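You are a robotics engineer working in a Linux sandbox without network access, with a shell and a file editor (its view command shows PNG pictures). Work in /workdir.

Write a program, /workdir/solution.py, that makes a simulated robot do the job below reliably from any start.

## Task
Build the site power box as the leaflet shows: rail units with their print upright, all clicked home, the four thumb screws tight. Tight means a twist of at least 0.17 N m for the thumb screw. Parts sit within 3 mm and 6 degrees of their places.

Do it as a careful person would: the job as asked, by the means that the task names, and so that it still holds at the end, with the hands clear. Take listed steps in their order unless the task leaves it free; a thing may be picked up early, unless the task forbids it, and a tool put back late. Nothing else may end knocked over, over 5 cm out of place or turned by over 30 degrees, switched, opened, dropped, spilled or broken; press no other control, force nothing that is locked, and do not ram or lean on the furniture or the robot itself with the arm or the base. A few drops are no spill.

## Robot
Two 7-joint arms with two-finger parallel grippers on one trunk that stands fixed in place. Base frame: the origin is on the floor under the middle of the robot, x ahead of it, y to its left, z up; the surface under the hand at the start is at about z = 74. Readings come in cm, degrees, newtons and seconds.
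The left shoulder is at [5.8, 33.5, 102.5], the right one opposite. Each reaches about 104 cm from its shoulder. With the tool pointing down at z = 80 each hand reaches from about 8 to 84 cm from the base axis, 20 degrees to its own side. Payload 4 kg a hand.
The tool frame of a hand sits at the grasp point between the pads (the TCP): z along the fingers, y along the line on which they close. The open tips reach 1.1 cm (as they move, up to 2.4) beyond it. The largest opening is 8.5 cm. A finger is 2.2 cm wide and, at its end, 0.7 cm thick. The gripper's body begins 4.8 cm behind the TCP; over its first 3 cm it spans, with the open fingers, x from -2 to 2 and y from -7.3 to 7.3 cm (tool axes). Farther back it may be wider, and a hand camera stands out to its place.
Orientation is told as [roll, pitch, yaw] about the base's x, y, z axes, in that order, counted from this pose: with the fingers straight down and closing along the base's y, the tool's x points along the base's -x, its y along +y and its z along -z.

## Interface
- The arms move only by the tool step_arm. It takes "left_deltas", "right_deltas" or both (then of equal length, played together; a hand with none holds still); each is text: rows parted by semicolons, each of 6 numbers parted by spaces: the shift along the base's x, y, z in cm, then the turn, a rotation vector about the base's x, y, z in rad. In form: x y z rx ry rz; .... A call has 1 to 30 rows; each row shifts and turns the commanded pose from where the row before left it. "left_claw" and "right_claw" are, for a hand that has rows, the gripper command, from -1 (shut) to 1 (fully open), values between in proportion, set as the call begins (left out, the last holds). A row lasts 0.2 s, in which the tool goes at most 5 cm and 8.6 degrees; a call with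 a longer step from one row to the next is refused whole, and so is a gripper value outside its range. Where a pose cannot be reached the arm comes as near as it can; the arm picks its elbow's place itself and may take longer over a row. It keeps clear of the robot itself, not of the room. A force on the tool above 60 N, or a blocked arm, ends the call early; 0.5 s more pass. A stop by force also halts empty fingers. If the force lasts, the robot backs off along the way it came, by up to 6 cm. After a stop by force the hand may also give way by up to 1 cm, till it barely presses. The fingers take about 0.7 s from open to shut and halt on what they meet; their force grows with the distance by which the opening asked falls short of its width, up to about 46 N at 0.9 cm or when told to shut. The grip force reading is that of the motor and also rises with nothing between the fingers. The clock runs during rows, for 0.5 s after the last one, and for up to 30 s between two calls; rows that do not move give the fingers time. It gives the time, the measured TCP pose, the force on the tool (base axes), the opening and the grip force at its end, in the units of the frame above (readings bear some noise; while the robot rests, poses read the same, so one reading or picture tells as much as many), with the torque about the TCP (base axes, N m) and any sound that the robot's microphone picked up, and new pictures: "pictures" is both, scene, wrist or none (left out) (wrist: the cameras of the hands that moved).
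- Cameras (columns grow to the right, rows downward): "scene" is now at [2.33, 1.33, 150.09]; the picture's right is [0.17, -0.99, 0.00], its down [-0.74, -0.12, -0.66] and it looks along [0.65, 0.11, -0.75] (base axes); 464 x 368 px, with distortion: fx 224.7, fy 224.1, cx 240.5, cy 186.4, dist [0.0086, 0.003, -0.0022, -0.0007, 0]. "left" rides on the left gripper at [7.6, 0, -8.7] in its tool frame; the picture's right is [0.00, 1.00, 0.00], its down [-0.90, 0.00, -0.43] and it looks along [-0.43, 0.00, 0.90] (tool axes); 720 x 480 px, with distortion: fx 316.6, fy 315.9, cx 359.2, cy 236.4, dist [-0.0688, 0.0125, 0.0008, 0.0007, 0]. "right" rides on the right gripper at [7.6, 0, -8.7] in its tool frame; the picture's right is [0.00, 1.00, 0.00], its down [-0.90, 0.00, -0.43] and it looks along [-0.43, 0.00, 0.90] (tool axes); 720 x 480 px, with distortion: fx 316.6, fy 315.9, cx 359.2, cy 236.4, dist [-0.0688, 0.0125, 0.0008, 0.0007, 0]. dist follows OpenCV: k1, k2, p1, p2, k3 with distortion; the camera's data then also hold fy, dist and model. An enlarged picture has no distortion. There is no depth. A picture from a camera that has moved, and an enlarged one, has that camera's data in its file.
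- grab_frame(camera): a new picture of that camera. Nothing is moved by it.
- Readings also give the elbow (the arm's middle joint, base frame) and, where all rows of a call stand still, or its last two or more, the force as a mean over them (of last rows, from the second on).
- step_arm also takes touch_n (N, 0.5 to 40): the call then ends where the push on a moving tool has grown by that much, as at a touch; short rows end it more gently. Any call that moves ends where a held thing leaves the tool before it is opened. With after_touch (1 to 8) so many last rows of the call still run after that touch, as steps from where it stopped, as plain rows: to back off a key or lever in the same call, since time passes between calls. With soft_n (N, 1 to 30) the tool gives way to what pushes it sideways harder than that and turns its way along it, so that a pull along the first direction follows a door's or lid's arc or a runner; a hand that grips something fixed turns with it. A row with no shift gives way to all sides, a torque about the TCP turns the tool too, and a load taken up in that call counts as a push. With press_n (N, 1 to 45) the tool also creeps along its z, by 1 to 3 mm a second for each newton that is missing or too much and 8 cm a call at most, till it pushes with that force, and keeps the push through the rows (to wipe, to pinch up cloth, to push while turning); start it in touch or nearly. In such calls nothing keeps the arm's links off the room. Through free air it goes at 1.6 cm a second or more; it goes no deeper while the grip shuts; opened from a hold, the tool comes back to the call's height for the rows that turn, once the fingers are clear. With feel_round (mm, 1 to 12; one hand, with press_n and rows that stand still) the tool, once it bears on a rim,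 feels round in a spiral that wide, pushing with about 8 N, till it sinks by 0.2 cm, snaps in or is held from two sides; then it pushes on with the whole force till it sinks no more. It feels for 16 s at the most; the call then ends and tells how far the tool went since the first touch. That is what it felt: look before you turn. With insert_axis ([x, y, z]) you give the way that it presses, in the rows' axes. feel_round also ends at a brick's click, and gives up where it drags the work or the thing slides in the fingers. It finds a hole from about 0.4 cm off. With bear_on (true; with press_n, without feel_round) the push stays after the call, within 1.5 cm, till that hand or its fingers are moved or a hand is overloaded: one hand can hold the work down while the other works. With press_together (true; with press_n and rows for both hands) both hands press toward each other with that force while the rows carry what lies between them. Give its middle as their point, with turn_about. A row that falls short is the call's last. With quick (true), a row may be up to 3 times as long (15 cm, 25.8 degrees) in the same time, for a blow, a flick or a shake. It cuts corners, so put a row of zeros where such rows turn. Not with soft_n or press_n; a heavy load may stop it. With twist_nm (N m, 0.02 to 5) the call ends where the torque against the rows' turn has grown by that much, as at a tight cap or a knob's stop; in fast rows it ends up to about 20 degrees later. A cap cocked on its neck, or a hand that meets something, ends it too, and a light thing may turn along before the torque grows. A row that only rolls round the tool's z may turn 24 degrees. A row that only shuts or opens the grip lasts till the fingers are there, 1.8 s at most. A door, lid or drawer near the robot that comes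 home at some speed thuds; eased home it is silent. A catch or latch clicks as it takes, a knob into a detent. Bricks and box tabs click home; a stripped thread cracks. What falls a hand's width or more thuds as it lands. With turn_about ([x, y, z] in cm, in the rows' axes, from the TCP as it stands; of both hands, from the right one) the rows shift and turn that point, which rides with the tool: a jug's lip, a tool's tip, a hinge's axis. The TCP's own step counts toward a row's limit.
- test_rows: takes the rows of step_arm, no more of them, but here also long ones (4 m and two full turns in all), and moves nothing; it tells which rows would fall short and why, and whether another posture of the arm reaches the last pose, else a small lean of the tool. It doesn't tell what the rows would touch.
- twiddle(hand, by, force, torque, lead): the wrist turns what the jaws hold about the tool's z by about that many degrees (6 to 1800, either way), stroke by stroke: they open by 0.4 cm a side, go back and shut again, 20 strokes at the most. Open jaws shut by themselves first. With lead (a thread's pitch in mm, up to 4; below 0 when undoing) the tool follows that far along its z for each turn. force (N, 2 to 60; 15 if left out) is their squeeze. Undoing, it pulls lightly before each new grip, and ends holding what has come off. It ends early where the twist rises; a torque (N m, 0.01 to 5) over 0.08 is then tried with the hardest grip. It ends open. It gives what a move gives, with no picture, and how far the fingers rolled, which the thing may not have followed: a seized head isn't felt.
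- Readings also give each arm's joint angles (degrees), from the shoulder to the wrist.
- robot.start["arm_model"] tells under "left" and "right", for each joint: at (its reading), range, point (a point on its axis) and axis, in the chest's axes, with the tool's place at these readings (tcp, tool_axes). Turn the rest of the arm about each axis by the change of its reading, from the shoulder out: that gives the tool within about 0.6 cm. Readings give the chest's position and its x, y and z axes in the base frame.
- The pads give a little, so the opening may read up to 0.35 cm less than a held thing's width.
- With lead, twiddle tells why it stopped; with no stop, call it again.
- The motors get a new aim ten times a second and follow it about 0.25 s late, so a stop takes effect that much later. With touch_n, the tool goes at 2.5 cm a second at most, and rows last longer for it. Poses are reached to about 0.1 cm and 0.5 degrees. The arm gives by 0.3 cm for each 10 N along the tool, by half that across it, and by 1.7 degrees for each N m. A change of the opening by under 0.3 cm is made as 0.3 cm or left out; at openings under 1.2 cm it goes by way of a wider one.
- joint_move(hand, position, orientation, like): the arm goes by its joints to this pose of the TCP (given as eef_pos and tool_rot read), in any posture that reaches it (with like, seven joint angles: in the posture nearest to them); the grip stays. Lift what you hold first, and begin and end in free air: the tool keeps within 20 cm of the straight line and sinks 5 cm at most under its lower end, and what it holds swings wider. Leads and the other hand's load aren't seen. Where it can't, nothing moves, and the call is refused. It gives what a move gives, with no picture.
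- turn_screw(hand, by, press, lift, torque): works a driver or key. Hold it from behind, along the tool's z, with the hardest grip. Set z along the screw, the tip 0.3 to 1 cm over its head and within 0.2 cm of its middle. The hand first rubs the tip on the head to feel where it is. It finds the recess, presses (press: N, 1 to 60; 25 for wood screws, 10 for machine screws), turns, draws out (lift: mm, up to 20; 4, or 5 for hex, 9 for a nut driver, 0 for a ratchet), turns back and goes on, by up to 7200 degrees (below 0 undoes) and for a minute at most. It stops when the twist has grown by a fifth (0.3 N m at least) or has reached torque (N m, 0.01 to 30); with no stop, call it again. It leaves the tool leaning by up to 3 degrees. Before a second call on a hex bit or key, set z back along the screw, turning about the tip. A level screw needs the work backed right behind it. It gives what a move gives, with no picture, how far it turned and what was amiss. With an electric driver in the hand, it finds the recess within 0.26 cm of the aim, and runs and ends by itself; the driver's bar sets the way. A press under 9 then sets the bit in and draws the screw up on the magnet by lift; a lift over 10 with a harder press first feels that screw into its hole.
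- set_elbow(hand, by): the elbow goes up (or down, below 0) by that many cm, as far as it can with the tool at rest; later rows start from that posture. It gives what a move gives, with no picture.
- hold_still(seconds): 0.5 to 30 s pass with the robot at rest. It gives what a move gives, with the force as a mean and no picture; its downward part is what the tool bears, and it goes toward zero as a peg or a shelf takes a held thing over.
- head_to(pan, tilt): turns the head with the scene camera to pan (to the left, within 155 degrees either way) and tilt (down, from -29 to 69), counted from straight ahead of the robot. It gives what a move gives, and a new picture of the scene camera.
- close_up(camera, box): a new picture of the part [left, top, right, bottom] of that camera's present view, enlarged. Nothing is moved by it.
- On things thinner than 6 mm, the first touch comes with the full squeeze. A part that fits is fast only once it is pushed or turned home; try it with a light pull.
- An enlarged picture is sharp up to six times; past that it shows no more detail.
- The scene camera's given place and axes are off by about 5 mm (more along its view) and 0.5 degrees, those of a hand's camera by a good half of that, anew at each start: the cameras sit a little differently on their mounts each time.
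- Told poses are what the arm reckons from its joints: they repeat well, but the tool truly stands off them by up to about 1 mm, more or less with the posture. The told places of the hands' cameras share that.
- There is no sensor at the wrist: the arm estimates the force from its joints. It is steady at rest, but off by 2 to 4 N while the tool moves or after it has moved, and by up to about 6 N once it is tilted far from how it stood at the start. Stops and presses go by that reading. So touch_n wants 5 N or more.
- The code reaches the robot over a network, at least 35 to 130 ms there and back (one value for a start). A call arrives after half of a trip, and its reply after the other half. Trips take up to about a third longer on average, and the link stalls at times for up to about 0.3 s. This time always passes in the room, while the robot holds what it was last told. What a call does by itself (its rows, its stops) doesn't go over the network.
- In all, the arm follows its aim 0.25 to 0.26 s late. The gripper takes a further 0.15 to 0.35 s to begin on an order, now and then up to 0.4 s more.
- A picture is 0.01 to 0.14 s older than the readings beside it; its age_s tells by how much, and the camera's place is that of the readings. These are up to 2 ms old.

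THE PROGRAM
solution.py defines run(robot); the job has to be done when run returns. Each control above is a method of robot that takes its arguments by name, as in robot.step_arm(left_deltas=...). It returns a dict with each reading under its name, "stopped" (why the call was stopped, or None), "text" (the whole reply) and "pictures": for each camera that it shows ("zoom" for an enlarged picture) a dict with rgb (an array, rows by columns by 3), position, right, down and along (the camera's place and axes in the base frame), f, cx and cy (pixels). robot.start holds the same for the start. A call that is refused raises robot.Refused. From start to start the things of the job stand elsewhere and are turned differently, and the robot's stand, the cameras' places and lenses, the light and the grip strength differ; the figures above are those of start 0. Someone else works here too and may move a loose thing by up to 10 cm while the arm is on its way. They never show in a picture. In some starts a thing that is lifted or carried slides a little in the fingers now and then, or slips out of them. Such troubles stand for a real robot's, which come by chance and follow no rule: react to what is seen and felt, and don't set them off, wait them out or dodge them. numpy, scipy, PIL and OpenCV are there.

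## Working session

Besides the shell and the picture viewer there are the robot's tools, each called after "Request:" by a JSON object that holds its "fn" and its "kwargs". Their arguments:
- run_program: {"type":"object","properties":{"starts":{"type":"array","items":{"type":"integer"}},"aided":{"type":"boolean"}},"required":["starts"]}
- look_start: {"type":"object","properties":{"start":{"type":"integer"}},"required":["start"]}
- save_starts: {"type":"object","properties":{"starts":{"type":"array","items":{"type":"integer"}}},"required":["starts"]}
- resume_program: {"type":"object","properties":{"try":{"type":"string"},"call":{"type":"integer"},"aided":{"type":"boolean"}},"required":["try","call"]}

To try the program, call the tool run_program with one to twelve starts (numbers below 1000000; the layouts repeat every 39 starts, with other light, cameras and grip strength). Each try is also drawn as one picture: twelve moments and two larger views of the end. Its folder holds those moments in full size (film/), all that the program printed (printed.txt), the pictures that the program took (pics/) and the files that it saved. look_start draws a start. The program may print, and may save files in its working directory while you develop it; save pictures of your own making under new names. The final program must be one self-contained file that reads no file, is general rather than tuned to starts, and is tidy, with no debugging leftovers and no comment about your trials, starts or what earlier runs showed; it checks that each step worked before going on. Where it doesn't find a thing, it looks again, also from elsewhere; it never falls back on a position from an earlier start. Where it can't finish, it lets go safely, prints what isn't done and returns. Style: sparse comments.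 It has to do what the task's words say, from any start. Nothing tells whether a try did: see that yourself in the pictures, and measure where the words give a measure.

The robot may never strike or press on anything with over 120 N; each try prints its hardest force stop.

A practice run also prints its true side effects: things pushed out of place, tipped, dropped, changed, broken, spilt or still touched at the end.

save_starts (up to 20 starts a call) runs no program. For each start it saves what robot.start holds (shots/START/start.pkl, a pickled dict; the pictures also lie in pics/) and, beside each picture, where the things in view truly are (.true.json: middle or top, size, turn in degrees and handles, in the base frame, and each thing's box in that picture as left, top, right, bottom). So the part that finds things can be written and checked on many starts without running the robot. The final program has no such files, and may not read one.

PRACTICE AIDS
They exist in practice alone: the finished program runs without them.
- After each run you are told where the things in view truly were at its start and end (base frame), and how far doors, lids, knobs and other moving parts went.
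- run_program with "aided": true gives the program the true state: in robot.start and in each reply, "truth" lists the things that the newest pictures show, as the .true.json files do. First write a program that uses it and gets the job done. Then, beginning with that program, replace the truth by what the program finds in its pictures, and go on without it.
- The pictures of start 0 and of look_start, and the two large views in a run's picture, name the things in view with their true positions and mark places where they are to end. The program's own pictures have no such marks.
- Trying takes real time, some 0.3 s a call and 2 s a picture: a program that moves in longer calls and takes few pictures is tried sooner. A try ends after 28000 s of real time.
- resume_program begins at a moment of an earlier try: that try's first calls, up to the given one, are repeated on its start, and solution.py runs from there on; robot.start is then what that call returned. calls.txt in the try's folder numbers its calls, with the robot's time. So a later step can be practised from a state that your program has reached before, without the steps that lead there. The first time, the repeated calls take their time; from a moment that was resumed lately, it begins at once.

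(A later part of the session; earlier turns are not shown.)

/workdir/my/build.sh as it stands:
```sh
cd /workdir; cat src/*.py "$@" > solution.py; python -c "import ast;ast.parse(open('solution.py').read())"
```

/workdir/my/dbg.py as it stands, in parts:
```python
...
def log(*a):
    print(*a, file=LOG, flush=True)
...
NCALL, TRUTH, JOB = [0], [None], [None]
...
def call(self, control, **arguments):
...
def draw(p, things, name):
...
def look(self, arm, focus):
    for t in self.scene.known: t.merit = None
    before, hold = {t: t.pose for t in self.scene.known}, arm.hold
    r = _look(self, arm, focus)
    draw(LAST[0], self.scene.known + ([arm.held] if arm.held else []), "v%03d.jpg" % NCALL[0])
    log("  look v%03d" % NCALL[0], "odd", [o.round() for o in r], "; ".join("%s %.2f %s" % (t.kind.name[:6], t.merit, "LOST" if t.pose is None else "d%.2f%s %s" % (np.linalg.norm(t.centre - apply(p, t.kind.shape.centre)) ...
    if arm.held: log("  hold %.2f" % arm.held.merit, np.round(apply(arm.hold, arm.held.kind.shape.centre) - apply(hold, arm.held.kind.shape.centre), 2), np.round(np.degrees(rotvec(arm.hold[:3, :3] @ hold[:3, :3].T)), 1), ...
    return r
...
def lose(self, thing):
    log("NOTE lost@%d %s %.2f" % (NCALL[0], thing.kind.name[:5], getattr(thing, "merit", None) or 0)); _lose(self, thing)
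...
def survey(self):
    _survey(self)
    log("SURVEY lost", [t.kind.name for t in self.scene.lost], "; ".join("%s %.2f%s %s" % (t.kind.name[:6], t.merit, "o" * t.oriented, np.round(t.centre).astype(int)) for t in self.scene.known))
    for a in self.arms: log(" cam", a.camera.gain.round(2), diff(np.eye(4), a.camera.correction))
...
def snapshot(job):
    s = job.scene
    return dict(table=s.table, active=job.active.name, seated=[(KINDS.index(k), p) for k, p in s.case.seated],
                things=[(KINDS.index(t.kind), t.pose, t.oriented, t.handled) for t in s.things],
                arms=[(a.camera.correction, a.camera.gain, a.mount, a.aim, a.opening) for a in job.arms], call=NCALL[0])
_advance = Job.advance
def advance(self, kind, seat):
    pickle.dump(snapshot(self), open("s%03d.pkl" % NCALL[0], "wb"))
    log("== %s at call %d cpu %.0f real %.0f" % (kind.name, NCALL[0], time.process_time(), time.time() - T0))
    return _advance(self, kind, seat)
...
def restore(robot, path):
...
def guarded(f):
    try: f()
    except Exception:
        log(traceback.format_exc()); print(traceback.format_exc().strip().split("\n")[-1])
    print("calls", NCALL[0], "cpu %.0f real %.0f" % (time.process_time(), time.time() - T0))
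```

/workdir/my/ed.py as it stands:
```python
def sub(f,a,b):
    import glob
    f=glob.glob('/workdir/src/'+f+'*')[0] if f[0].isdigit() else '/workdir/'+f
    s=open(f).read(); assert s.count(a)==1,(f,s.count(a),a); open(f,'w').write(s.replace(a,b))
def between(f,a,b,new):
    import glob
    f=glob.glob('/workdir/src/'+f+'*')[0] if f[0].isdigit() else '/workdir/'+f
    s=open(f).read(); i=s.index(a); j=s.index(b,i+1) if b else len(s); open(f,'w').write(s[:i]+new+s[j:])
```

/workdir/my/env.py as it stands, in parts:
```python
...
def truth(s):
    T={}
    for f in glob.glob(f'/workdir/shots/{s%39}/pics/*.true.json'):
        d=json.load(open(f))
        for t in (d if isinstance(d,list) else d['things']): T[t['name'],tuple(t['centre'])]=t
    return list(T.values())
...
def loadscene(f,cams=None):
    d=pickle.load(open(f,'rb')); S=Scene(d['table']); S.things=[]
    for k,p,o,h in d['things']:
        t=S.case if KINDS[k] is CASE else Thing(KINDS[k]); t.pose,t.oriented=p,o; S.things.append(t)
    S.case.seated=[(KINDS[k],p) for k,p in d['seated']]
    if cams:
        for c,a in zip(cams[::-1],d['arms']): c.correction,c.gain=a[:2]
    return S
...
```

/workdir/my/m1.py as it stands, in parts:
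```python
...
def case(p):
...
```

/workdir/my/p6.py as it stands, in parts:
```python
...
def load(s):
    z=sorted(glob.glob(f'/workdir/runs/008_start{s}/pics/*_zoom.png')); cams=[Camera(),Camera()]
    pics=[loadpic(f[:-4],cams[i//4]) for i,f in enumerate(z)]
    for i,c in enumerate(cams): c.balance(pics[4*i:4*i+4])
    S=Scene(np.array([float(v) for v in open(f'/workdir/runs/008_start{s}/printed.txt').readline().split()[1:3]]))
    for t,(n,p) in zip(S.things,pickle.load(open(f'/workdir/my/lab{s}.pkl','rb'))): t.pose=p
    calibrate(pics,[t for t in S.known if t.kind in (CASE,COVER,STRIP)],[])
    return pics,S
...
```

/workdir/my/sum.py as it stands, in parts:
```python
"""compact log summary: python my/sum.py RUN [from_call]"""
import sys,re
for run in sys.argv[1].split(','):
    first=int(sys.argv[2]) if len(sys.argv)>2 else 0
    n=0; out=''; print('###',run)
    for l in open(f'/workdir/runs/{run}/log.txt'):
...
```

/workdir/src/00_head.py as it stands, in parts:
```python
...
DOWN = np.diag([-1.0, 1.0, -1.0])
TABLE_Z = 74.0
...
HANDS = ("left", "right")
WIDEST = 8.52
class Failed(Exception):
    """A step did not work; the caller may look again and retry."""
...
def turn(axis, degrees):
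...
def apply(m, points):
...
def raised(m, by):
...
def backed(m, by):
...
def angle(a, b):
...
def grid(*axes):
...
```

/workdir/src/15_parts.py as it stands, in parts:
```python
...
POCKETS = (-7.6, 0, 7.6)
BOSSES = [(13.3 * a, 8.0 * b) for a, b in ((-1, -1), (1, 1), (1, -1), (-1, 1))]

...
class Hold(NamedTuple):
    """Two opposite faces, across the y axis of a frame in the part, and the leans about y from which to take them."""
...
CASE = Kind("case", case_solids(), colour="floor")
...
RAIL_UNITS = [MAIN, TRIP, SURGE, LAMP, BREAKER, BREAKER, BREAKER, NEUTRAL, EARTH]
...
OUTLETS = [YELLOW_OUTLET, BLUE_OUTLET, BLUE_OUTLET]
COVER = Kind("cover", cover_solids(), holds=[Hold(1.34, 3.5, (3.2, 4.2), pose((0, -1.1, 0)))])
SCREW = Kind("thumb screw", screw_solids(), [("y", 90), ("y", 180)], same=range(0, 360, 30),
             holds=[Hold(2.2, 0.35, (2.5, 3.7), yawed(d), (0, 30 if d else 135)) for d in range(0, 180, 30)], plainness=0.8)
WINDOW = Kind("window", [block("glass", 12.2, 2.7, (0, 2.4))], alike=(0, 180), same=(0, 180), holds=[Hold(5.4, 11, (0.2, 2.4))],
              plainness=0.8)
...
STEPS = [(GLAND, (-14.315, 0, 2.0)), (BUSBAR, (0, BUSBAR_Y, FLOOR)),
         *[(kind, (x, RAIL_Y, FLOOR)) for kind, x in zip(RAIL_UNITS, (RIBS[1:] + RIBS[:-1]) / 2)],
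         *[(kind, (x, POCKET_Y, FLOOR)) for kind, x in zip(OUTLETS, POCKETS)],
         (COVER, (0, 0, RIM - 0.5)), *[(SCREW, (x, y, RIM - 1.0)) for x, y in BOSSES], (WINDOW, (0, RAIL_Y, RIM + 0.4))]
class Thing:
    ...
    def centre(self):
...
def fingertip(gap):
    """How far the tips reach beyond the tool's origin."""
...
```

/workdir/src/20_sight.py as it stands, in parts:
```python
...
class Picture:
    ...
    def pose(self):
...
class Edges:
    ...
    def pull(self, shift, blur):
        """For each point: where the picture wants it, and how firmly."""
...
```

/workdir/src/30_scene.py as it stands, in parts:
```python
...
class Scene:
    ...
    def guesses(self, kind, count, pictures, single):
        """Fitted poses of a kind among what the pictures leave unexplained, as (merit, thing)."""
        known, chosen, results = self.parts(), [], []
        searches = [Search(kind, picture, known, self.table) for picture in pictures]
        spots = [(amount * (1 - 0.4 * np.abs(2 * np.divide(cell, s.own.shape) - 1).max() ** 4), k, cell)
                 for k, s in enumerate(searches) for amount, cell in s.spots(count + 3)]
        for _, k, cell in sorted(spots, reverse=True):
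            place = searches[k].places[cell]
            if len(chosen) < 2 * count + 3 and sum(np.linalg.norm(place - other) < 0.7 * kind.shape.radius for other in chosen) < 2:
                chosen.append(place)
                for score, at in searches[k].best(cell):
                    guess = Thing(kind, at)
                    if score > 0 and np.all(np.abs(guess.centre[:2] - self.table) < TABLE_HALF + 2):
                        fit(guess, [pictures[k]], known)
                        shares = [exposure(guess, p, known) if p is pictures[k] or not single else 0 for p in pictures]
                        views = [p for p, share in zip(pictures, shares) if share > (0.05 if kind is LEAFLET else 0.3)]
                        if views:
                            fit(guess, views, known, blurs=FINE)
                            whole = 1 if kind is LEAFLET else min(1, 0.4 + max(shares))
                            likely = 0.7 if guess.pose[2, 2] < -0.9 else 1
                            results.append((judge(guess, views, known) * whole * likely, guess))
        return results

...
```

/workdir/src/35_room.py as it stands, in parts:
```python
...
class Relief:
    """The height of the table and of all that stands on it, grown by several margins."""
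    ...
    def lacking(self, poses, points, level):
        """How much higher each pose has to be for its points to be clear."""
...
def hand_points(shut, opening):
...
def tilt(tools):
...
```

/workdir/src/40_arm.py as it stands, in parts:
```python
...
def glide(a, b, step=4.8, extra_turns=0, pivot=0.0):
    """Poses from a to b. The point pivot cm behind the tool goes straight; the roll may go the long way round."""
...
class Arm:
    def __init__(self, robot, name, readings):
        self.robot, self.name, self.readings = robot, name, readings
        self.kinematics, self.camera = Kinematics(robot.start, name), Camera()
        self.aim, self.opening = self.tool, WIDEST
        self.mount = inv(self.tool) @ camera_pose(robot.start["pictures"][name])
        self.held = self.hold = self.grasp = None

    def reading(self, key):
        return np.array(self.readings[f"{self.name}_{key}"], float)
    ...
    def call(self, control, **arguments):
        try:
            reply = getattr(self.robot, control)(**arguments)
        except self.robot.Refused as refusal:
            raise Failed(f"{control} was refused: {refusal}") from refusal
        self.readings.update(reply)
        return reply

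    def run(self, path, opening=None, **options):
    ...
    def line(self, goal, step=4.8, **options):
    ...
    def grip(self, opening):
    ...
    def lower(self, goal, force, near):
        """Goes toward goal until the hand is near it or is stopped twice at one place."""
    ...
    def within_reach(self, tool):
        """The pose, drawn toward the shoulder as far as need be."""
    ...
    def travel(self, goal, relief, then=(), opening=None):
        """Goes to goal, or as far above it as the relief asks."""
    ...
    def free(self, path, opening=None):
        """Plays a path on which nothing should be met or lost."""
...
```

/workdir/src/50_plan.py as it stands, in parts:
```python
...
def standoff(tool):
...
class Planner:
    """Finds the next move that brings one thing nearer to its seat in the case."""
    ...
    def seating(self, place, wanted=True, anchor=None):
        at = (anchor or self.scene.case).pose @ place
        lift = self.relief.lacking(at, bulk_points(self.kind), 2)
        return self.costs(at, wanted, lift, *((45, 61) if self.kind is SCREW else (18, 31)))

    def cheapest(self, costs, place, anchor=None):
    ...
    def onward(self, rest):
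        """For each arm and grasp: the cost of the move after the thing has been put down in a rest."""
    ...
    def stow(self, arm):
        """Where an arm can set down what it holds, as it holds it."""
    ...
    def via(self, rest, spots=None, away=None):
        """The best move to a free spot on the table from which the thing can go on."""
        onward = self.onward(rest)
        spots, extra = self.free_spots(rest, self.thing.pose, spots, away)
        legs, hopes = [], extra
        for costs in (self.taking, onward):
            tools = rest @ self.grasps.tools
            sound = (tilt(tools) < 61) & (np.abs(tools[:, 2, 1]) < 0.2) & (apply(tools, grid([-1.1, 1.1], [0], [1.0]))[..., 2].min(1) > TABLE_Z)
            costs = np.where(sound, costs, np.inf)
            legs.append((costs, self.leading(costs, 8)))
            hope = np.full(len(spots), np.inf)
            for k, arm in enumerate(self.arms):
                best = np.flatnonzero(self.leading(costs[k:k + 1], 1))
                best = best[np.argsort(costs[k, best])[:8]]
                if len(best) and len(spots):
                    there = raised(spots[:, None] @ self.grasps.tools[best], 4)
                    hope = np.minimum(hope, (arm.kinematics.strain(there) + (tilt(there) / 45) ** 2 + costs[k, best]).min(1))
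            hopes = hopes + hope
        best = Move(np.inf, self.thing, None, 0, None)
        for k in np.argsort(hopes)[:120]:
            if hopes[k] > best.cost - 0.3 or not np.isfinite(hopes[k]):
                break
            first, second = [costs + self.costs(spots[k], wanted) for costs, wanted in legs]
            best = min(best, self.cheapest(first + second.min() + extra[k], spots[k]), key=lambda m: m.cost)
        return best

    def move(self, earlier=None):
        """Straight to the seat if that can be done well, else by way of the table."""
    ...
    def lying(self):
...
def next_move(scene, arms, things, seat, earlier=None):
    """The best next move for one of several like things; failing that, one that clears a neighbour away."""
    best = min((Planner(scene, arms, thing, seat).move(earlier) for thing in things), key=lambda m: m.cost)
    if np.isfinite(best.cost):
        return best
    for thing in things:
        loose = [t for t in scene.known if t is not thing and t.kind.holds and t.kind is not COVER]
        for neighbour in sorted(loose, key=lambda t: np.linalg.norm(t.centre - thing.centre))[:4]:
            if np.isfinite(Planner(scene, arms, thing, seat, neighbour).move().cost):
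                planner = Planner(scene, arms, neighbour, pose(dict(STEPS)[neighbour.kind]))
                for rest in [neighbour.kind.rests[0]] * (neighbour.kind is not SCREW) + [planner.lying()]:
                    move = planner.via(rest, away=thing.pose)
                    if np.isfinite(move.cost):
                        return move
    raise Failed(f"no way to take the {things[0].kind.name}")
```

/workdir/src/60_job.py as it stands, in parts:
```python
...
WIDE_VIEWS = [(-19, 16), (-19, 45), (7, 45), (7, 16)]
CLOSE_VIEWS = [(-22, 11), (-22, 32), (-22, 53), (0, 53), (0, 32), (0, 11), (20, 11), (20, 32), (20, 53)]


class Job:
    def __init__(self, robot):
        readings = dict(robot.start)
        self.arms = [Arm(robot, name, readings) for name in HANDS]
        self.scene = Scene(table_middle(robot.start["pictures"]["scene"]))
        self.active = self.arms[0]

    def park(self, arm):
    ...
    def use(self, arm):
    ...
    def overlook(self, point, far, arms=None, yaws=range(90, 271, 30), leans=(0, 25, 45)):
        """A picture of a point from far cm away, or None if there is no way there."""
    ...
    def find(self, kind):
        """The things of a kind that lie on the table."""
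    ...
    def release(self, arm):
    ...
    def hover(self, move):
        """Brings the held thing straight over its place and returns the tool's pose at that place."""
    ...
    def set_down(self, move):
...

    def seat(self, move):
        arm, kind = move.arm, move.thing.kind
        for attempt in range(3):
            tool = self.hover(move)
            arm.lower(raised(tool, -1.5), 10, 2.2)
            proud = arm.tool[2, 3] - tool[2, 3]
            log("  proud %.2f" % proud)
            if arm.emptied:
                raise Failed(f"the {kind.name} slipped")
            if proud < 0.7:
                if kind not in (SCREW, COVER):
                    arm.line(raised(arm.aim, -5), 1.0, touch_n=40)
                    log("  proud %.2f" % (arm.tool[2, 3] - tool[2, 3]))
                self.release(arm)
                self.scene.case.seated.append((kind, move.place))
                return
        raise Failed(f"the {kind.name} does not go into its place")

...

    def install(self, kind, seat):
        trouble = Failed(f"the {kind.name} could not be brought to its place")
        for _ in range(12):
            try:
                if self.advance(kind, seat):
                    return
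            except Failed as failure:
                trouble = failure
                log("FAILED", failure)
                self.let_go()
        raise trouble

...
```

```bash
cd /workdir/my; cat > x1.py <<'E'
from ed import *
sub('40','''        self.held = self.hold = self.grasp = None
''','''        self.held = self.hold = self.grasp = None
        self.clicked = False
''')
sub('40','''        self.readings.update(reply)
''','''        self.readings.update(reply)
        self.clicked |= any("heard" in line and "snap" in line for line in reply["text"].splitlines())
''')
sub('30','''                    guess = Thing(kind, at)
''','''                    guess = Thing(kind, at)
                    guess.seated = self.case.seated * (kind is CASE)
''')
sub('50','''        return self.costs(at, wanted, lift, *((45, 61) if self.kind is SCREW else (18, 31)))
''','''        sideways = np.degrees(np.arccos(-(at @ self.grasps.tools @ self.arms[0].mount)[:, 2, 2]))
        return self.costs(at, wanted, lift, *((45, 61) if self.kind is SCREW else (18, 31))) + (np.maximum(sideways - 55, 0) / 12) ** 2
''')
sub('50','''    raise Failed(f"no way to take the {things[0].kind.name}")
''','''    raise Failed(f"no way to take the {things[0].kind.name}")


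def best_stroke(scene, arms, seat):
    """An arm and its clockwise stroke about a standing screw, as tool poses in the case's frame; the hand leans if it must."""
    relief, choices = scene.relief(), []
    for arm, lean, height in itertools.product(arms, (0, 15, -15, 30, -30, 45, -45), (3.4, 3.7, 4.0)):
        turns = turn("z", np.arange(0, -540, -7.5)) @ turn("y", lean) @ DOWN
        local = backed(pose(apply(seat, height * Z), turns), fingertip(SCREW_HEAD) - 0.8)
        tools = scene.case.pose @ local
        strain = np.maximum(arm.kinematics.strain(tools), arm.kinematics.strain(raised(tools, 4)))
        for level, points in enumerate(hand_points(SCREW_HEAD + 0.8, SCREW_HEAD + 1)):
            strain[relief.lacking(tools, points, level) > 0] = np.inf
        for count in (7, 10, 13, 19, 25):
            costs = np.lib.stride_tricks.sliding_window_view(strain, count).max(1) + 70 / count + abs(lean) / 12 + 3 * height
            choices.append((costs.min() + (arm is not arms[0]), arm, local[costs.argmin():][:count:1 if lean else 3]))
    cost, arm, stroke = min(choices, key=lambda choice: choice[0])
    if not np.isfinite(cost):
        raise Failed("a thumb screw is out of reach")
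    return arm, stroke
''')
sub('15','''BOSSES = [''','''SCREW_HEAD, SCREW_TRAVEL = 2.2, 0.6
BOSSES = [''')
sub('15','Hold(2.2, 0.35, (2.5, 3.7)','Hold(SCREW_HEAD, 0.35, (2.5, 3.7)')
sub('60','''(20, 32), (20, 53)]
''','''(20, 32), (20, 53)]
CLICKING = RAIL_UNITS + OUTLETS
PROUD = {SCREW: 0.4, COVER: 0.3, WINDOW: 0.3}
TIGHT = 0.17
''')
sub('60','''        self.active = self.arms[0]
''','''        self.active, self.tight = self.arms[0], []
''')
between('60','    def seat(self, move):','    def advance','''    def feel_in(self, arm, tool, radius):
        """Lowers the held thing at its place, then at spots around that, until it sinks in."""
        allowed = PROUD.get(arm.held.kind, 0.7)
        for aside in [0 * X, *(turn("z", np.arange(0, 360, 60)) @ X * radius)]:
            spot = pose(aside) @ tool
            if aside.any():
                arm.free([raised(arm.aim, 0.6), raised(spot, arm.aim[2, 3] + 0.6 - spot[2, 3])])
            sunk = arm.lower(raised(spot, -1.5), 10, 1.5 + allowed)
            log("  proud %.2f" % (arm.tool[2, 3] - tool[2, 3]))
            if arm.emptied:
                raise Failed(f"the {arm.held.kind.name} slipped")
            if sunk:
                return arm.tool[2, 3] - tool[2, 3] > -0.9
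        return False

    def press_home(self, arm):
        """Presses the held part down; one that should click and does not is pressed harder and tried with a light pull."""
        kind = arm.held.kind
        if kind not in (SCREW, COVER):
            arm.line(raised(arm.aim, -5), 1.0, touch_n=20 if kind is WINDOW else 40)
        if kind not in CLICKING or arm.clicked:
            return True
        rest = arm.aim
        arm.run(glide(rest, raised(rest, -1.5), 0.3) + [raised(rest, -1.5), rest])
        if arm.clicked or arm.line(raised(rest, 1), 0.25, touch_n=7)["stopped"]:
            arm.line(rest)
            return True
        return False

    def seat(self, move):
        arm, kind = move.arm, move.thing.kind
        for radius in (0.15, 0.3, 0.2):
            tool = self.hover(move)
            arm.clicked = False
            if self.feel_in(arm, tool, radius) and self.press_home(arm):
                log("  proud %.2f" % (arm.tool[2, 3] - tool[2, 3]))
                self.release(arm)
                self.scene.case.seated.append((kind, move.place))
                return
        raise Failed(f"the {kind.name} does not go into its place")

    def run_down(self, arm, stroke):
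        """Turns a screw stroke by stroke with the full grip, until twice the wrist has borne the twist of a tight one."""
        firm = 0
        for _ in range(int(11 * 360 / angle(stroke[0], stroke[1]) / (len(stroke) - 1)) + 2):
            arm.grip(0.0)
            if abs(arm.gap - SCREW_HEAD) > 0.4:
                raise Failed("the fingers did not close on the thumb screw")
            arm.free(stroke[1:])
            loaded = arm.reading("ft_torque")[2]
            arm.grip(SCREW_HEAD + 1)
            log("NOTE %.2f" % (loaded - arm.reading("ft_torque")[2]))
            firm += loaded - arm.reading("ft_torque")[2] > TIGHT
            if firm == 2:
                return
            arm.free(stroke[-2::-1])
        raise Failed("a thumb screw does not tighten")

    def tighten(self, seat):
        scene = self.scene
        self.find(CASE)
        arm, stroke = best_stroke(scene, sorted(self.arms, key=lambda arm: arm is not self.active), seat)
        log("NOTE stroke", arm.name, len(stroke), tilt(stroke[0]).round())
        self.use(arm)
        arm.travel(arm.within_reach(standoff(scene.case.pose @ stroke[0])), scene.relief(), scene.case.pose @ stroke, WIDEST)
        self.look(arm, apply(scene.case.pose, seat[:3, 3]))
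        if scene.case.pose is None:
            raise Failed("the case has moved")
        stroke = list(scene.case.pose @ stroke)
        arm.travel(stroke[0], scene.relief(), stroke, SCREW_HEAD + 1)
        try:
            if not arm.lower(stroke[0], 12, 0.3):
                raise Failed("the fingers met something at the thumb screw")
            self.run_down(arm, stroke)
        finally:
            arm.grip(SCREW_HEAD + 1)
            arm.line(raised(arm.aim, 3))
        self.tight.append(seat)
        return True

    def let_go(self):
        """Frees the hand after a mishap."""
        arm, scene = self.active, self.scene
        for attempt in range(4):
            if arm.held and attempt == 3:
                arm.lower(raised(arm.aim, TABLE_Z - arm.aim[2, 3]), 10, 0)
                arm.grip(WIDEST)
            if arm.emptied or arm.held and attempt == 3:
                thing, arm.held = arm.held, None
                thing.pose = arm.tool @ arm.hold
                scene.things.append(thing)
                scene.lose(thing)
            if arm.held:
                with suppress(Failed):
                    self.set_down(Planner(scene, self.arms, arm.held, None).stow(arm))

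''')
between('60','    def install(self',None,'''    def persist(self, tries, action, *arguments):
        """Repeats an action until it tells that it is done."""
        trouble = Failed("a part could not be brought to its place")
        for _ in range(tries):
            try:
                if action(*arguments):
                    return
            except Failed as failure:
                trouble = failure
                log("FAILED", failure)
                self.let_go()
        raise trouble

    def build(self):
        for kind, place in STEPS[len(self.scene.case.seated):]:
            if kind is WINDOW:
                for seat in [seat for seated, seat in self.scene.case.seated if seated is SCREW]:
                    self.persist(3, self.tighten, seat)
            self.persist(12, self.advance, kind, raised(pose(place), SCREW_TRAVEL * (kind is SCREW)))

    def undone(self):
        missing = [f"{kind.name} not fitted" for kind, _ in STEPS[len(self.scene.case.seated):]]
        return missing + ["thumb screws not all tight"] * (len(self.tight) < len(BOSSES))


def run(robot):
    job = Job(robot)
    try:
        job.survey()
        job.build()
    except Failed as failure:
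        print(f"Stopped, as {failure}.")
    for arm in job.arms:
        with suppress(Failed):
            job.park(arm)
    print("Not done: " + ", ".join(job.undone()) if job.undone() else "The power box is built.")
''')
sub('50','(3.4, 3.7, 4.0)','(2.8, 3.1, 3.4)')
E
python3 x1.py; cat > e1.py <<'E'
_run = run
def run(robot):
    guarded(lambda: _run(robot))
    job = JOB[0]
    def f():
        c = job.scene.case
        for yaw in (None,):
            p = job.overlook(c.centre, 30); draw(p, job.scene.known, 'end.jpg'); cv2.imwrite('end_raw.jpg', p.rgb[..., ::-1])
        job.park(job.active)
    guarded(f)
E
cat > e2.py <<'E'
def run(robot):
    def f():
        job=restore(robot,'/workdir/runs/012_start7/s562.pkl'); S=job.scene
        S.case.seated[-1]=(SCREW,raised(S.case.seated[-1][1],.6))
        job.build()
        pickle.dump(snapshot(job), open("s%03d.pkl" % NCALL[0], "wb"))
        p=job.overlook(S.case.centre,30); draw(p,S.known,'end.jpg')
        seat=S.case.seated[15][1]
        arm,stroke=best_stroke(S,job.arms,seat); job.use(arm); stroke=list(S.case.pose@stroke); mid=stroke[len(stroke)//2]
        arm.travel(mid,S.relief(),(),3.2); arm.lower(mid,12,.3)
        for tq in (.2,.3,.45,1.5):
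            r=arm.call('twiddle',hand=arm.name,by=200,force=60,torque=tq); log('NOTE',tq,r['text'][-200:].split('tilt')[-1])
        arm.aim=arm.tool; arm.line(raised(arm.aim,4)); job.park(arm)
    guarded(f)
E
cd ..; bash my/build.sh my/dbg.py my/e2.py; cd my; cat > q1.py <<'E'
from env import *
import itertools
st=pickle.load(open('/workdir/shots/0/start.pkl','rb'))
class R: start=st
arms=[Arm(R,h,dict(st)) for h in HANDS]
S=loadscene('/workdir/runs/012_start7/s562.pkl')
S.case.seated=S.case.seated[:15]+[(k,raised(pose(p),.6)) for k,p in STEPS[15:19]]
S.things=[S.case]
for s in range(39):
    T=truth(s); c=[t for t in T if 'case' in t['name']]
    if not c: continue
    c=c[0]; S.case.pose=pose(np.r_[c['centre'][:2],74],turn('z',c['yaw'] if 'yaw' in c else c['turn_deg'])); S.table=np.array(c['centre'][:2])+(9,0)
    out=[]
    for k,seat in S.case.seated[15:]:
        try:
            a,st_=best_stroke(S,arms,seat); out.append('%s%d/%d/%.1f'%(a.name[0],len(st_),tilt(st_[0]).round(),backed(st_[0],.8-fingertip(2.2))[2,3]))
        except Failed: out.append('FAIL')
    print(s,np.round(c['centre'][:2]),out)
E
python3 -c "
from env import *
print(truth(0)[0])"
```

```text
{'name': 'power box case', 'centre': [70.0, 15.0, 76.7], 'size': [29.0, 18.4, 5.4], 'yaw': -90.0, 'tilt': 0, 'foot_top_z': [74.0, 79.4], 'box': [224, 273, 417, 379]}
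```

```bash
cd /workdir/my; time python3 q1.py
```

```text
0 [70. 15.] ['l9/0/7.8', 'l13/30/7.8', 'l9/0/7.8', 'l19/30/7.8']
1 [58.  6.] ['l9/0/7.8', 'r9/0/7.8', 'l9/0/7.8', 'l9/0/7.8']
2 [56. -3.] ['l9/0/7.8', 'r9/0/7.8', 'l9/0/7.8', 'l9/0/7.8']
3 [63. 14.] ['l9/0/7.8', 'l19/30/7.8', 'l9/0/7.8', 'l9/0/7.8']
4 [65. 15.] ['l9/0/7.8', 'l13/15/7.8', 'l9/0/7.8', 'l9/0/7.8']
5 [65. 10.] ['l9/0/7.8', 'r19/30/7.8', 'l9/0/7.8', 'l9/0/7.8']
6 [64. -3.] ['l9/0/7.8', 'r9/0/7.8', 'r9/0/7.8', 'l19/15/7.8']
7 [57. -3.] ['l9/0/7.8', 'r9/0/7.8', 'l9/0/7.8', 'l9/0/7.8']
8 [54. 15.] ['l9/0/7.8', 'l9/0/7.8', 'l9/0/7.8', 'l9/0/7.8']
9 [61. 10.] ['l9/0/7.8', 'r19/15/7.8', 'l9/0/7.8', 'l9/0/7.8']
10 [60.  2.] ['r9/0/7.8', 'l9/0/7.8', 'l9/0/7.8', 'l9/0/7.8']
11 [60. -5.] ['l9/0/7.8', 'r9/0/7.8', 'r9/0/7.8', 'l9/0/7.8']
12 [65. -8.] ['l9/0/7.8', 'r9/0/7.8', 'r9/0/7.8', 'l19/30/7.8']
13 [60. 10.] ['l9/0/7.8', 'r9/0/7.8', 'l9/0/7.8', 'l9/0/7.8']
14 [50. 12.] ['l9/0/7.8', 'l9/0/7.8', 'l9/0/7.8', 'l9/0/7.8']
15 [55. 10.] ['l9/0/7.8', 'l9/0/7.8', 'l9/0/7.8', 'l9/0/7.8']
16 [59. 23.] ['l9/0/7.8', 'l9/0/7.8', 'l9/0/7.8', 'l9/0/7.8']
17 [65.  0.] ['l9/0/7.8', 'r19/15/7.8', 'r9/0/7.8', 'l19/15/7.8']
18 [60.  5.] ['l9/0/7.8', 'r9/0/7.8', 'l9/0/7.8', 'l9/0/7.8']
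19 [53.  6.] ['l9/0/7.8', 'l9/0/7.8', 'l9/0/7.8', 'l9/0/7.8']
20 [66. 11.] ['l9/0/7.8', 'l13/30/7.8', 'l9/0/7.8', 'l9/0/7.8']
21 [58. -6.] ['r9/0/7.8', 'l9/0/7.8', 'l9/0/7.8', 'r9/0/7.8']
22 [53. -1.] ['l9/0/7.8', 'r9/0/7.8', 'l9/0/7.8', 'l9/0/7.8']
23 [69. 12.] ['l9/0/7.8', 'l10/30/7.8', 'l9/0/7.8', 'l9/0/7.8']
24 [55.  0.] ['l9/0/7.8', 'r9/0/7.8', 'l9/0/7.8', 'l9/0/7.8']
25 [55.  5.] ['l9/0/7.8', 'r9/0/7.8', 'l9/0/7.8', 'l9/0/7.8']
26 [54.  5.] ['l9/0/7.8', 'r9/0/7.8', 'l9/0/7.8', 'l9/0/7.8']
27 [58.  8.] ['l9/0/7.8', 'l9/0/7.8', 'l9/0/7.8', 'r19/15/7.8']
28 [50. 17.] ['l9/0/7.8', 'l9/0/7.8', 'l9/0/7.8', 'l9/0/7.8']
29 [50.  5.] ['l9/0/7.8', 'l9/0/7.8', 'l9/0/7.8', 'l9/0/7.8']
30 [63. -3.] ['l9/0/7.8', 'r9/0/7.8', 'r9/0/7.8', 'l9/0/7.8']
31 [65. 10.] ['l9/0/7.8', 'r19/30/7.8', 'l9/0/7.8', 'l9/0/7.8']
32 [61. 16.] ['l9/0/7.8', 'l19/15/7.8', 'l9/0/7.8', 'l9/0/7.8']
33 [60. 10.] ['l9/0/7.8', 'r9/0/7.8', 'l9/0/7.8', 'l9/0/7.8']
34 [55.  0.] ['l9/0/7.8', 'r9/0/7.8', 'l9/0/7.8', 'l9/0/7.8']
35 [65.  0.] ['l9/0/7.8', 'r19/15/7.8', 'r9/0/7.8', 'l19/15/7.8']
36 [61.  5.] ['l9/0/7.8', 'r9/0/7.8', 'l9/0/7.8', 'l9/0/7.8']
37 [68.  8.] ['l9/0/7.8', 'l13/30/7.8', 'l9/0/7.8', 'l19/15/7.8']
38 [70. -5.] ['l9/0/7.8', 'r13/15/7.8', 'r9/0/7.8', 'l13/30/7.8']
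real	0m36.734s
user	0m31.480s
sys	0m0.708s
```

Request:
{"fn": "resume_program", "kwargs": {"try": "012_start7", "call": 562, "aided": true}}

```text
start 7: the program ran to its end; ended at 1025 s after 0 calls; force stops 0; side effects: none; picture: runs/016_start7/film.png
truly, at the start (base frame, cm): power box case middle [56.7, -3.0, 76.7], turned -85.0 degrees; copper busbar middle [34.6, -5.6, 75.4], turned -89.0 degrees; cable gland middle [33.0, 13.9, 75.7], turned 178.0 degrees; power box cover middle [58.7, 31.0, 76.2], turned 3.0 degrees; main switch middle [65.3, -24.3, 75.8], turned 64.0 degrees; earth leakage trip middle [49.5, -37.1, 75.8], turned 64.0 degrees; surge arrester middle [66.3, -54.1, 74.9], turned -112.0 degrees; supply lamp middle [59.4, -33.8, 74.9], turned -162.0 degrees; circuit breaker middle [50.7, -26.2, 77.4], turned -84.0 degrees; circuit breaker middle [68.4, -33.5, 74.9], turned -88.0 degrees; circuit breaker middle [36.1, -41.2, 74.9], turned 160.0 degrees; neutral block middle [65.3, -43.0, 74.9], turned 95.0 degrees; earth block middle [41.0, -25.2, 74.9], turned -180.0 degrees; yellow site outlet middle [32.8, -22.9, 76.6], turned -103.0 degrees; blue site outlet middle [36.0, -52.9, 76.6], turned -92.0 degrees; blue site outlet middle [46.3, -56.8, 76.6], turned -73.0 degrees
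truly, at the end (base frame, cm): power box case middle [56.7, -3.0, 76.7], turned -86.0 degrees; cable gland middle [55.7, 11.3, 77.7], turned 95.0 degrees; power box cover middle [56.8, -3.0, 81.0], turned -85.0 degrees; main switch middle [60.2, 7.0, 78.0], turned -86.0 degrees; earth leakage trip middle [60.5, 3.0, 78.0], turned -86.0 degrees; surge arrester middle [60.7, -0.1, 77.6], turned -86.0 degrees; supply lamp middle [60.9, -2.3, 77.6], turned -85.0 degrees; circuit breaker middle [61.1, -4.5, 78.0], turned -85.0 degrees; circuit breaker middle [61.2, -6.7, 78.0], turned -85.0 degrees; circuit breaker middle [61.4, -8.8, 78.0], turned -86.0 degrees; neutral block middle [61.6, -11.0, 77.6], turned -86.0 degrees; earth block middle [61.7, -13.2, 77.6], turned -86.0 degrees; yellow site outlet middle [50.8, 4.2, 78.5], turned -86.0 degrees; blue site outlet middle [51.9, -11.0, 78.5], turned -85.0 degrees; blue site outlet middle [51.3, -3.4, 78.5], turned -85.0 degrees; breaker window middle [37.5, 33.8, 75.2], turned 99.0 degrees
<run_path>.Failed: no way to take the thumb screw
calls 562 cpu 207 real 231
```

```bash
cd /workdir/my; cat > q2.py <<'E'
from env import *
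st=pickle.load(open('/workdir/shots/0/start.pkl','rb'))
class R: start=st
arms=[Arm(R,h,dict(st)) for h in HANDS]
S=loadscene('/workdir/runs/012_start7/s562.pkl')
print([(t.kind.name,None if t.pose is None else (t.centre.round(1),t.pose[:3,2].round(2))) for t in S.things])
seat=raised(pose(STEPS[16][1]),.6)
for t in S.known:
    if t.kind is SCREW:
        P=Planner(S,arms,t,seat); G=P.grasps
        lean=np.degrees(np.arccos(-G.tools[:,2,2]))
        print(np.isfinite(P.taking).sum(1), np.unique(lean[np.isfinite(P.taking).any(0)].round()))
        print([ (np.isfinite(c:=P.seating(pl,np.isfinite(P.taking).any(0))).sum(1).tolist(), np.isfinite(c+P.taking).sum(1).tolist()) for pl in seat@SCREW.same])
E
python3 q2.py
```

```text
[('case', (array([56.7, -3. , 76.7]), array([0., 0., 1.]))), ('leaflet', (array([85.2, -6.6, 87.3]), array([0., 0., 1.]))), ('screw holder', (array([40.8, -6.9, 74.8]), array([0., 0., 1.]))), ('thumb screw', (array([56. , 16.7, 75.1]), array([-0.64, -0.77,  0.  ]))), ('thumb screw', (array([40.4,  4.2, 75.1]), array([ 1.  , -0.06,  0.  ]))), ('thumb screw', (array([ 38.9, -18.1,  75.1]), array([0.8, 0.6, 0. ]))), ('window', (array([37.4, 33.8, 75.2]), array([0., 0., 1.])))]
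[72  2] [ 90. 105. 120. 135.]
[([0, 0], [0, 0]), ([0, 0], [0, 0]), ([0, 0], [0, 0]), ([0, 0], [0, 0]), ([0, 0], [0, 0]), ([0, 0], [0, 0]), ([0, 0], [0, 0]), ([0, 0], [0, 0]), ([0, 0], [0, 0]), ([0, 0], [0, 0]), ([0, 0], [0, 0]), ([0, 0], [0, 0])]
[18 18] [ 75.  90. 105.]
[([0, 0], [0, 0]), ([0, 0], [0, 0]), ([0, 0], [0, 0]), ([0, 0], [0, 0]), ([0, 0], [0, 0]), ([0, 0], [0, 0]), ([0, 0], [0, 0]), ([0, 0], [0, 0]), ([0, 0], [0, 0]), ([0, 0], [0, 0]), ([0, 0], [0, 0]), ([0, 0], [0, 0])]
[41 17] [ 75.  90. 105.]
[([0, 0], [0, 0]), ([0, 0], [0, 0]), ([0, 0], [0, 0]), ([0, 0], [0, 0]), ([0, 0], [0, 0]), ([0, 0], [0, 0]), ([0, 0], [0, 0]), ([0, 0], [0, 0]), ([0, 0], [0, 0]), ([0, 0], [0, 0]), ([0, 0], [0, 0]), ([0, 0], [0, 0])]
```

```bash
cd /workdir/my; cat >> q2.py <<'E'
t=[t for t in S.known if t.kind is SCREW][0]
for si in (15,16,17,18):
    seat=raised(pose(STEPS[si][1]),.6)
    P=Planner(S,arms,t,seat); G=P.grasps; rest=P.lying(); o=P.onward(rest)
    print(si,np.isfinite(o).sum(1),np.unique(lean[np.isfinite(o).any(0)].round()),o.min(1))
    tools = rest @ G.tools
    sound = (tilt(tools) < 61) & (np.abs(tools[:, 2, 1]) < 0.2) & (apply(tools, grid([-1.1, 1.1], [0], [1.0]))[..., 2].min(1) > TABLE_Z)
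    print(np.unique(lean[sound].round()), (np.isfinite(o)&sound).sum(1))
    m=P.via(rest); print(m.cost)
print(rest, SCREW.rests)
E
python3 q2.py | tail -32
```

```text
[([0, 0], [0, 0]), ([0, 0], [0, 0]), ([0, 0], [0, 0]), ([0, 0], [0, 0]), ([0, 0], [0, 0]), ([0, 0], [0, 0]), ([0, 0], [0, 0]), ([0, 0], [0, 0]), ([0, 0], [0, 0]), ([0, 0], [0, 0]), ([0, 0], [0, 0]), ([0, 0], [0, 0])]
[41 17] [ 75.  90. 105.]
[([0, 0], [0, 0]), ([0, 0], [0, 0]), ([0, 0], [0, 0]), ([0, 0], [0, 0]), ([0, 0], [0, 0]), ([0, 0], [0, 0]), ([0, 0], [0, 0]), ([0, 0], [0, 0]), ([0, 0], [0, 0]), ([0, 0], [0, 0]), ([0, 0], [0, 0]), ([0, 0], [0, 0])]
15 [32 32] [ 0. 15. 30.] [2.43145907 2.45105472]
[ 30.  45.  60.  75.  90. 105. 120. 135.] [4 4]
inf
16 [760 972] [ 0. 15. 30. 45. 60.] [1.28549919 0.84      ]
[ 30.  45.  60.  75.  90. 105. 120. 135.] [248 292]
inf
17 [888 972] [ 0. 15. 30. 45. 60.] [0.95304507 0.84      ]
[ 30.  45.  60.  75.  90. 105. 120. 135.] [250 292]
inf
18 [972 832] [ 0. 15. 30. 45. 60.] [0.84       0.95120903]
[ 30.  45.  60.  75.  90. 105. 120. 135.] [292 284]
inf
[[-3.89690671e-17  7.71348356e-01 -6.36413162e-01  1.20918501e+00]
 [-4.72314648e-17 -6.36413162e-01 -7.71348356e-01  1.46556188e+00]
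 [-1.00000000e+00  0.00000000e+00  6.12323400e-17  7.51000000e+01]
 [ 0.00000000e+00  0.00000000e+00  0.00000000e+00  1.00000000e+00]] [[[ 1.00000000e+00  0.00000000e+00  0.00000000e+00 -0.00000000e+00]
  [ 0.00000000e+00  1.00000000e+00 -0.00000000e+00 -0.00000000e+00]
  [ 0.00000000e+00  0.00000000e+00  1.00000000e+00  7.40000000e+01]
  [ 0.00000000e+00  0.00000000e+00  0.00000000e+00  1.00000000e+00]]

 [[ 6.12323400e-17  0.00000000e+00  1.00000000e+00 -1.90000000e+00]
  [ 0.00000000e+00  1.00000000e+00  0.00000000e+00 -0.00000000e+00]
  [-1.00000000e+00  0.00000000e+00  6.12323400e-17  7.51000000e+01]
  [ 0.00000000e+00  0.00000000e+00  0.00000000e+00  1.00000000e+00]]

 [[-1.00000000e+00  0.00000000e+00  1.22464680e-16 -2.32682892e-16]
  [ 0.00000000e+00  1.00000000e+00  0.00000000e+00 -0.00000000e+00]
  [-1.22464680e-16  0.00000000e+00 -1.00000000e+00  7.78000000e+01]
  [ 0.00000000e+00  0.00000000e+00  0.00000000e+00  1.00000000e+00]]]
```

```bash
cd /workdir/my; python3 - <<'E'
from ed import *
sub('50','''        for costs in (self.taking, onward):
            tools = rest @ self.grasps.tools
            sound = (tilt(tools) < 61) & (np.abs(tools[:, 2, 1]) < 0.2) & (apply(tools, grid([-1.1, 1.1], [0], [1.0]))[..., 2].min(1) > TABLE_Z)
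''','''        tips = backed(rest @ self.grasps.tools, -fingertip(self.grasps.widths))
        sound = (tilt(tips) < 61) & (np.abs(tips[:, 2, 1]) < 0.2) & (tips[:, 2, 3] - 1.1 * np.abs(tips[:, 2, 0]) > TABLE_Z + Relief.MARGINS[0])
        for costs in (self.taking, onward):
''')
E
python3 q2.py | tail -32 | head -15; cat gpar.sh; ls g*.py; cat g1.py 2>/dev/null | head -60
```

```text
[([0, 0], [0, 0]), ([0, 0], [0, 0]), ([0, 0], [0, 0]), ([0, 0], [0, 0]), ([0, 0], [0, 0]), ([0, 0], [0, 0]), ([0, 0], [0, 0]), ([0, 0], [0, 0]), ([0, 0], [0, 0]), ([0, 0], [0, 0]), ([0, 0], [0, 0]), ([0, 0], [0, 0])]
[41 17] [ 75.  90. 105.]
[([0, 0], [0, 0]), ([0, 0], [0, 0]), ([0, 0], [0, 0]), ([0, 0], [0, 0]), ([0, 0], [0, 0]), ([0, 0], [0, 0]), ([0, 0], [0, 0]), ([0, 0], [0, 0]), ([0, 0], [0, 0]), ([0, 0], [0, 0]), ([0, 0], [0, 0]), ([0, 0], [0, 0])]
15 [32 32] [ 0. 15. 30.] [2.43145907 2.45105472]
[ 30.  45.  60.  75.  90. 105. 120. 135.] [4 4]
inf
16 [760 972] [ 0. 15. 30. 45. 60.] [1.28549919 0.84      ]
[ 30.  45.  60.  75.  90. 105. 120. 135.] [248 292]
7.069173417139142
17 [888 972] [ 0. 15. 30. 45. 60.] [0.95304507 0.84      ]
[ 30.  45.  60.  75.  90. 105. 120. 135.] [250 292]
7.069173417139142
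18 [972 832] [ 0. 15. 30. 45. 60.] [0.84       0.95120903]
[ 30.  45.  60.  75.  90. 105. 120. 135.] [292 284]
7.069173417139142
export OMP_NUM_THREADS=1 OPENBLAS_NUM_THREADS=1; cd /workdir
(python my/g3.py $1 > /tmp/a.txt 2>&1 & python my/g3.py $2 > /tmp/b.txt 2>&1; wait); cat /tmp/a.txt /tmp/b.txt
g1.py
g2.py
g3.py
g4.py
exec(open('/workdir/my/env.py').read())
for k in dict.fromkeys(k for k,_ in STEPS):
    t0=time.time(); g=grasps_of(k); tl=tilt(g.tools).round()
    print(k.name,len(g.tools),'%.1fs'%(time.time()-t0),{int(a):round(g.costs[tl==a].min(),1) for a in np.unique(tl)})
print([len(p) for p in hand_points(4.5,5.6)])
```

```bash
cd /workdir; bash my/build.sh my/dbg.py my/e2.py; cat my/g3.py
```

```text
import sys
exec(open('/workdir/my/env.py').read())
NAMES={'power box case':CASE,'power box cover':COVER,'copper busbar':BUSBAR,'cable gland':GLAND,'yellow site outlet':YELLOW_OUTLET,'blue site outlet':BLUE_OUTLET,**{k.name:k for k in RAIL_UNITS}}
class Rob: pass
def world(s):
    r=Rob(); r.start=pickle.load(open(f'/workdir/shots/{s}/start.pkl','rb')); rd=dict(r.start); arms=[Arm(r,h,rd) for h in HANDS]
    S=Scene(table_middle(r.start['pictures']['scene']))
    if os.path.exists(f'/workdir/my/lab{s}.pkl'):
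        for t,(n,p) in zip(S.things,pickle.load(open(f'/workdir/my/lab{s}.pkl','rb'))):
            if t.kind in (LEAFLET,STRIP,SCREW,WINDOW): t.pose=p
    else:
        S.things[1].pose=pose([S.table[0]+12,S.table[1],74],turn('z',-90)); S.things[2].pose=pose([S.table[0]-23,S.table[1]-2,74],turn('z',90))
    for d in truth(s):
        k=NAMES[d['name']]; t=next((t for t in S.lost if t.kind is k),None)
        if t: t.pose=pose(np.array(d['centre'])*(1,1,0),turn('z',d['yaw']+180*(d['tilt']>0 and k in OUTLETS)))@k.rests[int(d['tilt']>0)]
    return S,arms
if __name__=='__main__':
  for s in map(int,sys.argv[1:]):
    S,arms=world(s); out=[]; t0=time.time(); n=0
    for kind,place in STEPS:
        seat=pose(place); o=kind.name[:4]+':'
        for tries in range(6):
            things=[t for t in S.known if t.kind is kind]
            if not things: break
            try: m=next_move(S,arms,things,seat)
            except Failed as e: o+='FAIL'; S.things.remove(things[0]); break
            n+=1; g=grasps_of(m.thing.kind)
            o+='%s%s%.0f/%.0f%s(%.0f)'%('*'*(m.thing.kind is not kind),m.arm.name[0],tilt(m.thing.pose@m.hold),tilt(m.goal@m.hold),'W'*int(g.widths[m.grasp]>7)+'L'*int(not upright(m.goal)),m.cost)
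            m.arm.aim=raised(m.goal@m.hold,8); m.thing.pose=m.goal; m.thing.handled+=1
            if m.anchor is S.case: S.things.remove(m.thing); break
        else: o+='LOOP'
        S.case.seated.append((kind,seat)); out.append(o)
    print(s,S.case.pose[:2,3].round(),'n',n,'t%.0f'%(time.time()-t0),' '.join(out),flush=True)
```

Request:
{"fn": "resume_program", "kwargs": {"try": "012_start7", "call": 562, "aided": true}}

```text
start 7: the program ran to its end; ended at 1745 s after 310 calls; force stops 0; side effects: none; picture: runs/017_start7/film.png
truly, at the start (base frame, cm): power box case middle [56.7, -3.0, 76.7], turned -85.0 degrees; copper busbar middle [34.6, -5.6, 75.4], turned -89.0 degrees; cable gland middle [33.0, 13.9, 75.7], turned 178.0 degrees; power box cover middle [58.7, 31.0, 76.2], turned 3.0 degrees; main switch middle [65.3, -24.3, 75.8], turned 64.0 degrees; earth leakage trip middle [49.5, -37.1, 75.8], turned 64.0 degrees; surge arrester middle [66.3, -54.1, 74.9], turned -112.0 degrees; supply lamp middle [59.4, -33.8, 74.9], turned -162.0 degrees; circuit breaker middle [50.7, -26.2, 77.4], turned -84.0 degrees; circuit breaker middle [68.4, -33.5, 74.9], turned -88.0 degrees; circuit breaker middle [36.1, -41.2, 74.9], turned 160.0 degrees; neutral block middle [65.3, -43.0, 74.9], turned 95.0 degrees; earth block middle [41.0, -25.2, 74.9], turned -180.0 degrees; yellow site outlet middle [32.8, -22.9, 76.6], turned -103.0 degrees; blue site outlet middle [36.0, -52.9, 76.6], turned -92.0 degrees; blue site outlet middle [46.3, -56.8, 76.6], turned -73.0 degrees
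truly, at the end (base frame, cm): power box case middle [56.6, -2.9, 76.7], turned -86.0 degrees; cable gland middle [55.7, 11.5, 77.7], turned 94.0 degrees; power box cover middle [56.6, -2.8, 81.0], turned -86.0 degrees; main switch middle [60.1, 7.1, 78.0], turned -86.0 degrees; earth leakage trip middle [60.4, 3.1, 78.0], turned -86.0 degrees; surge arrester middle [60.6, 0.0, 77.6], turned -86.0 degrees; supply lamp middle [60.8, -2.2, 77.6], turned -86.0 degrees; circuit breaker middle [60.9, -4.4, 78.0], turned -86.0 degrees; circuit breaker middle [61.1, -6.6, 78.0], turned -86.0 degrees; circuit breaker middle [61.2, -8.7, 78.0], turned -86.0 degrees; neutral block middle [61.4, -10.9, 77.6], turned -86.0 degrees; earth block middle [61.6, -13.1, 77.6], turned -86.0 degrees; yellow site outlet middle [50.7, 4.3, 78.5], turned -86.0 degrees; blue site outlet middle [51.8, -10.8, 78.5], turned -86.0 degrees; blue site outlet middle [51.2, -3.2, 78.5], turned -86.0 degrees; breaker window middle [60.8, -2.5, 81.0], turned 94.0 degrees
calls 872 cpu 33 real 1302
```

```bash
cd /workdir; python3 my/sum.py 017_start7; tail -12 runs/017_start7/log.txt | cut -c1-330
```

```text
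### 017_start7

564 thumb r w2.2 0/0 h0.61
576 thumb r w2.2 30/60S J h0.88 p0.01 p0.01
591 thumb l w2.2 15/15 h0.78
604 thumb l w2.2 45/45S h0.83 p0.03 p0.03
617 thumb r w2.2 0/0 h0.77
629 thumb r w2.2 30/60S h0.68 p-0.01 p-0.01 stroke right 9 0.0 0.01 -0.08 -0.13 0.06 -0.02 0.18 -0.04 0.07 -0.04 0.25 stroke right 9 0.0 0.00 -0.14 -0.05 -0.21 -0.13 0.02 0.15 0.12 0.00 0.11 0.01 0.17 0.22 0.25 stroke right 9 0.0 0.03 -0.09 0.01 -0.02 0.19 0.16 0.15 0.20 stroke left 9 0.0 0.02 -0.04 -0.02 -0.05 -0.03 0.06 0.04 0.01 0.02 -0.06 -0.03 0.14 0.33 0.11 0.28
850 windo l w5.4 0/0S h0.09 p0.22 snap p0.11 0.2 : [-4.6, 63.1] STOP@868 the twist at the wrist rose to the torque asked for fingers rolled: 16 0.3 : [-4.6, 63.1] 0.45 : [-4.6, 63.1] 1.5 : [-4.6, 63.1]
strokes: 3
stopped: the twist at the wrist rose to the torque asked for
#869 1718s twidd by=200 force=60 torque=0.45 | [47.68  9.79 83.43] t1 F[ 0.  0. -1.] g3.24  fingers rolled: 200.0 / strokes: 3
NOTE 0.45 : [-4.6, 63.1]
fingers rolled: 200.0
strokes: 3
#870 1739s twidd by=200 force=60 torque=1.5 | [47.7   9.77 83.43] t1 F[ 1.  1. -0.] g3.24  fingers rolled: 200.0 / strokes: 3
NOTE 1.5 : [-4.6, 63.1]
fingers rolled: 200.0
strokes: 3
#871 1740s step_ Ldeltas=1 | [47.7   9.81 87.52] t1 F[-0. -1. -1.] g3.24  
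#872 1745s step_ Ldeltas=22 Lclaw=1.0 | [ 35.92  47.94 105.17] t0 F[ 0. -0. -1.] g8.47  
```

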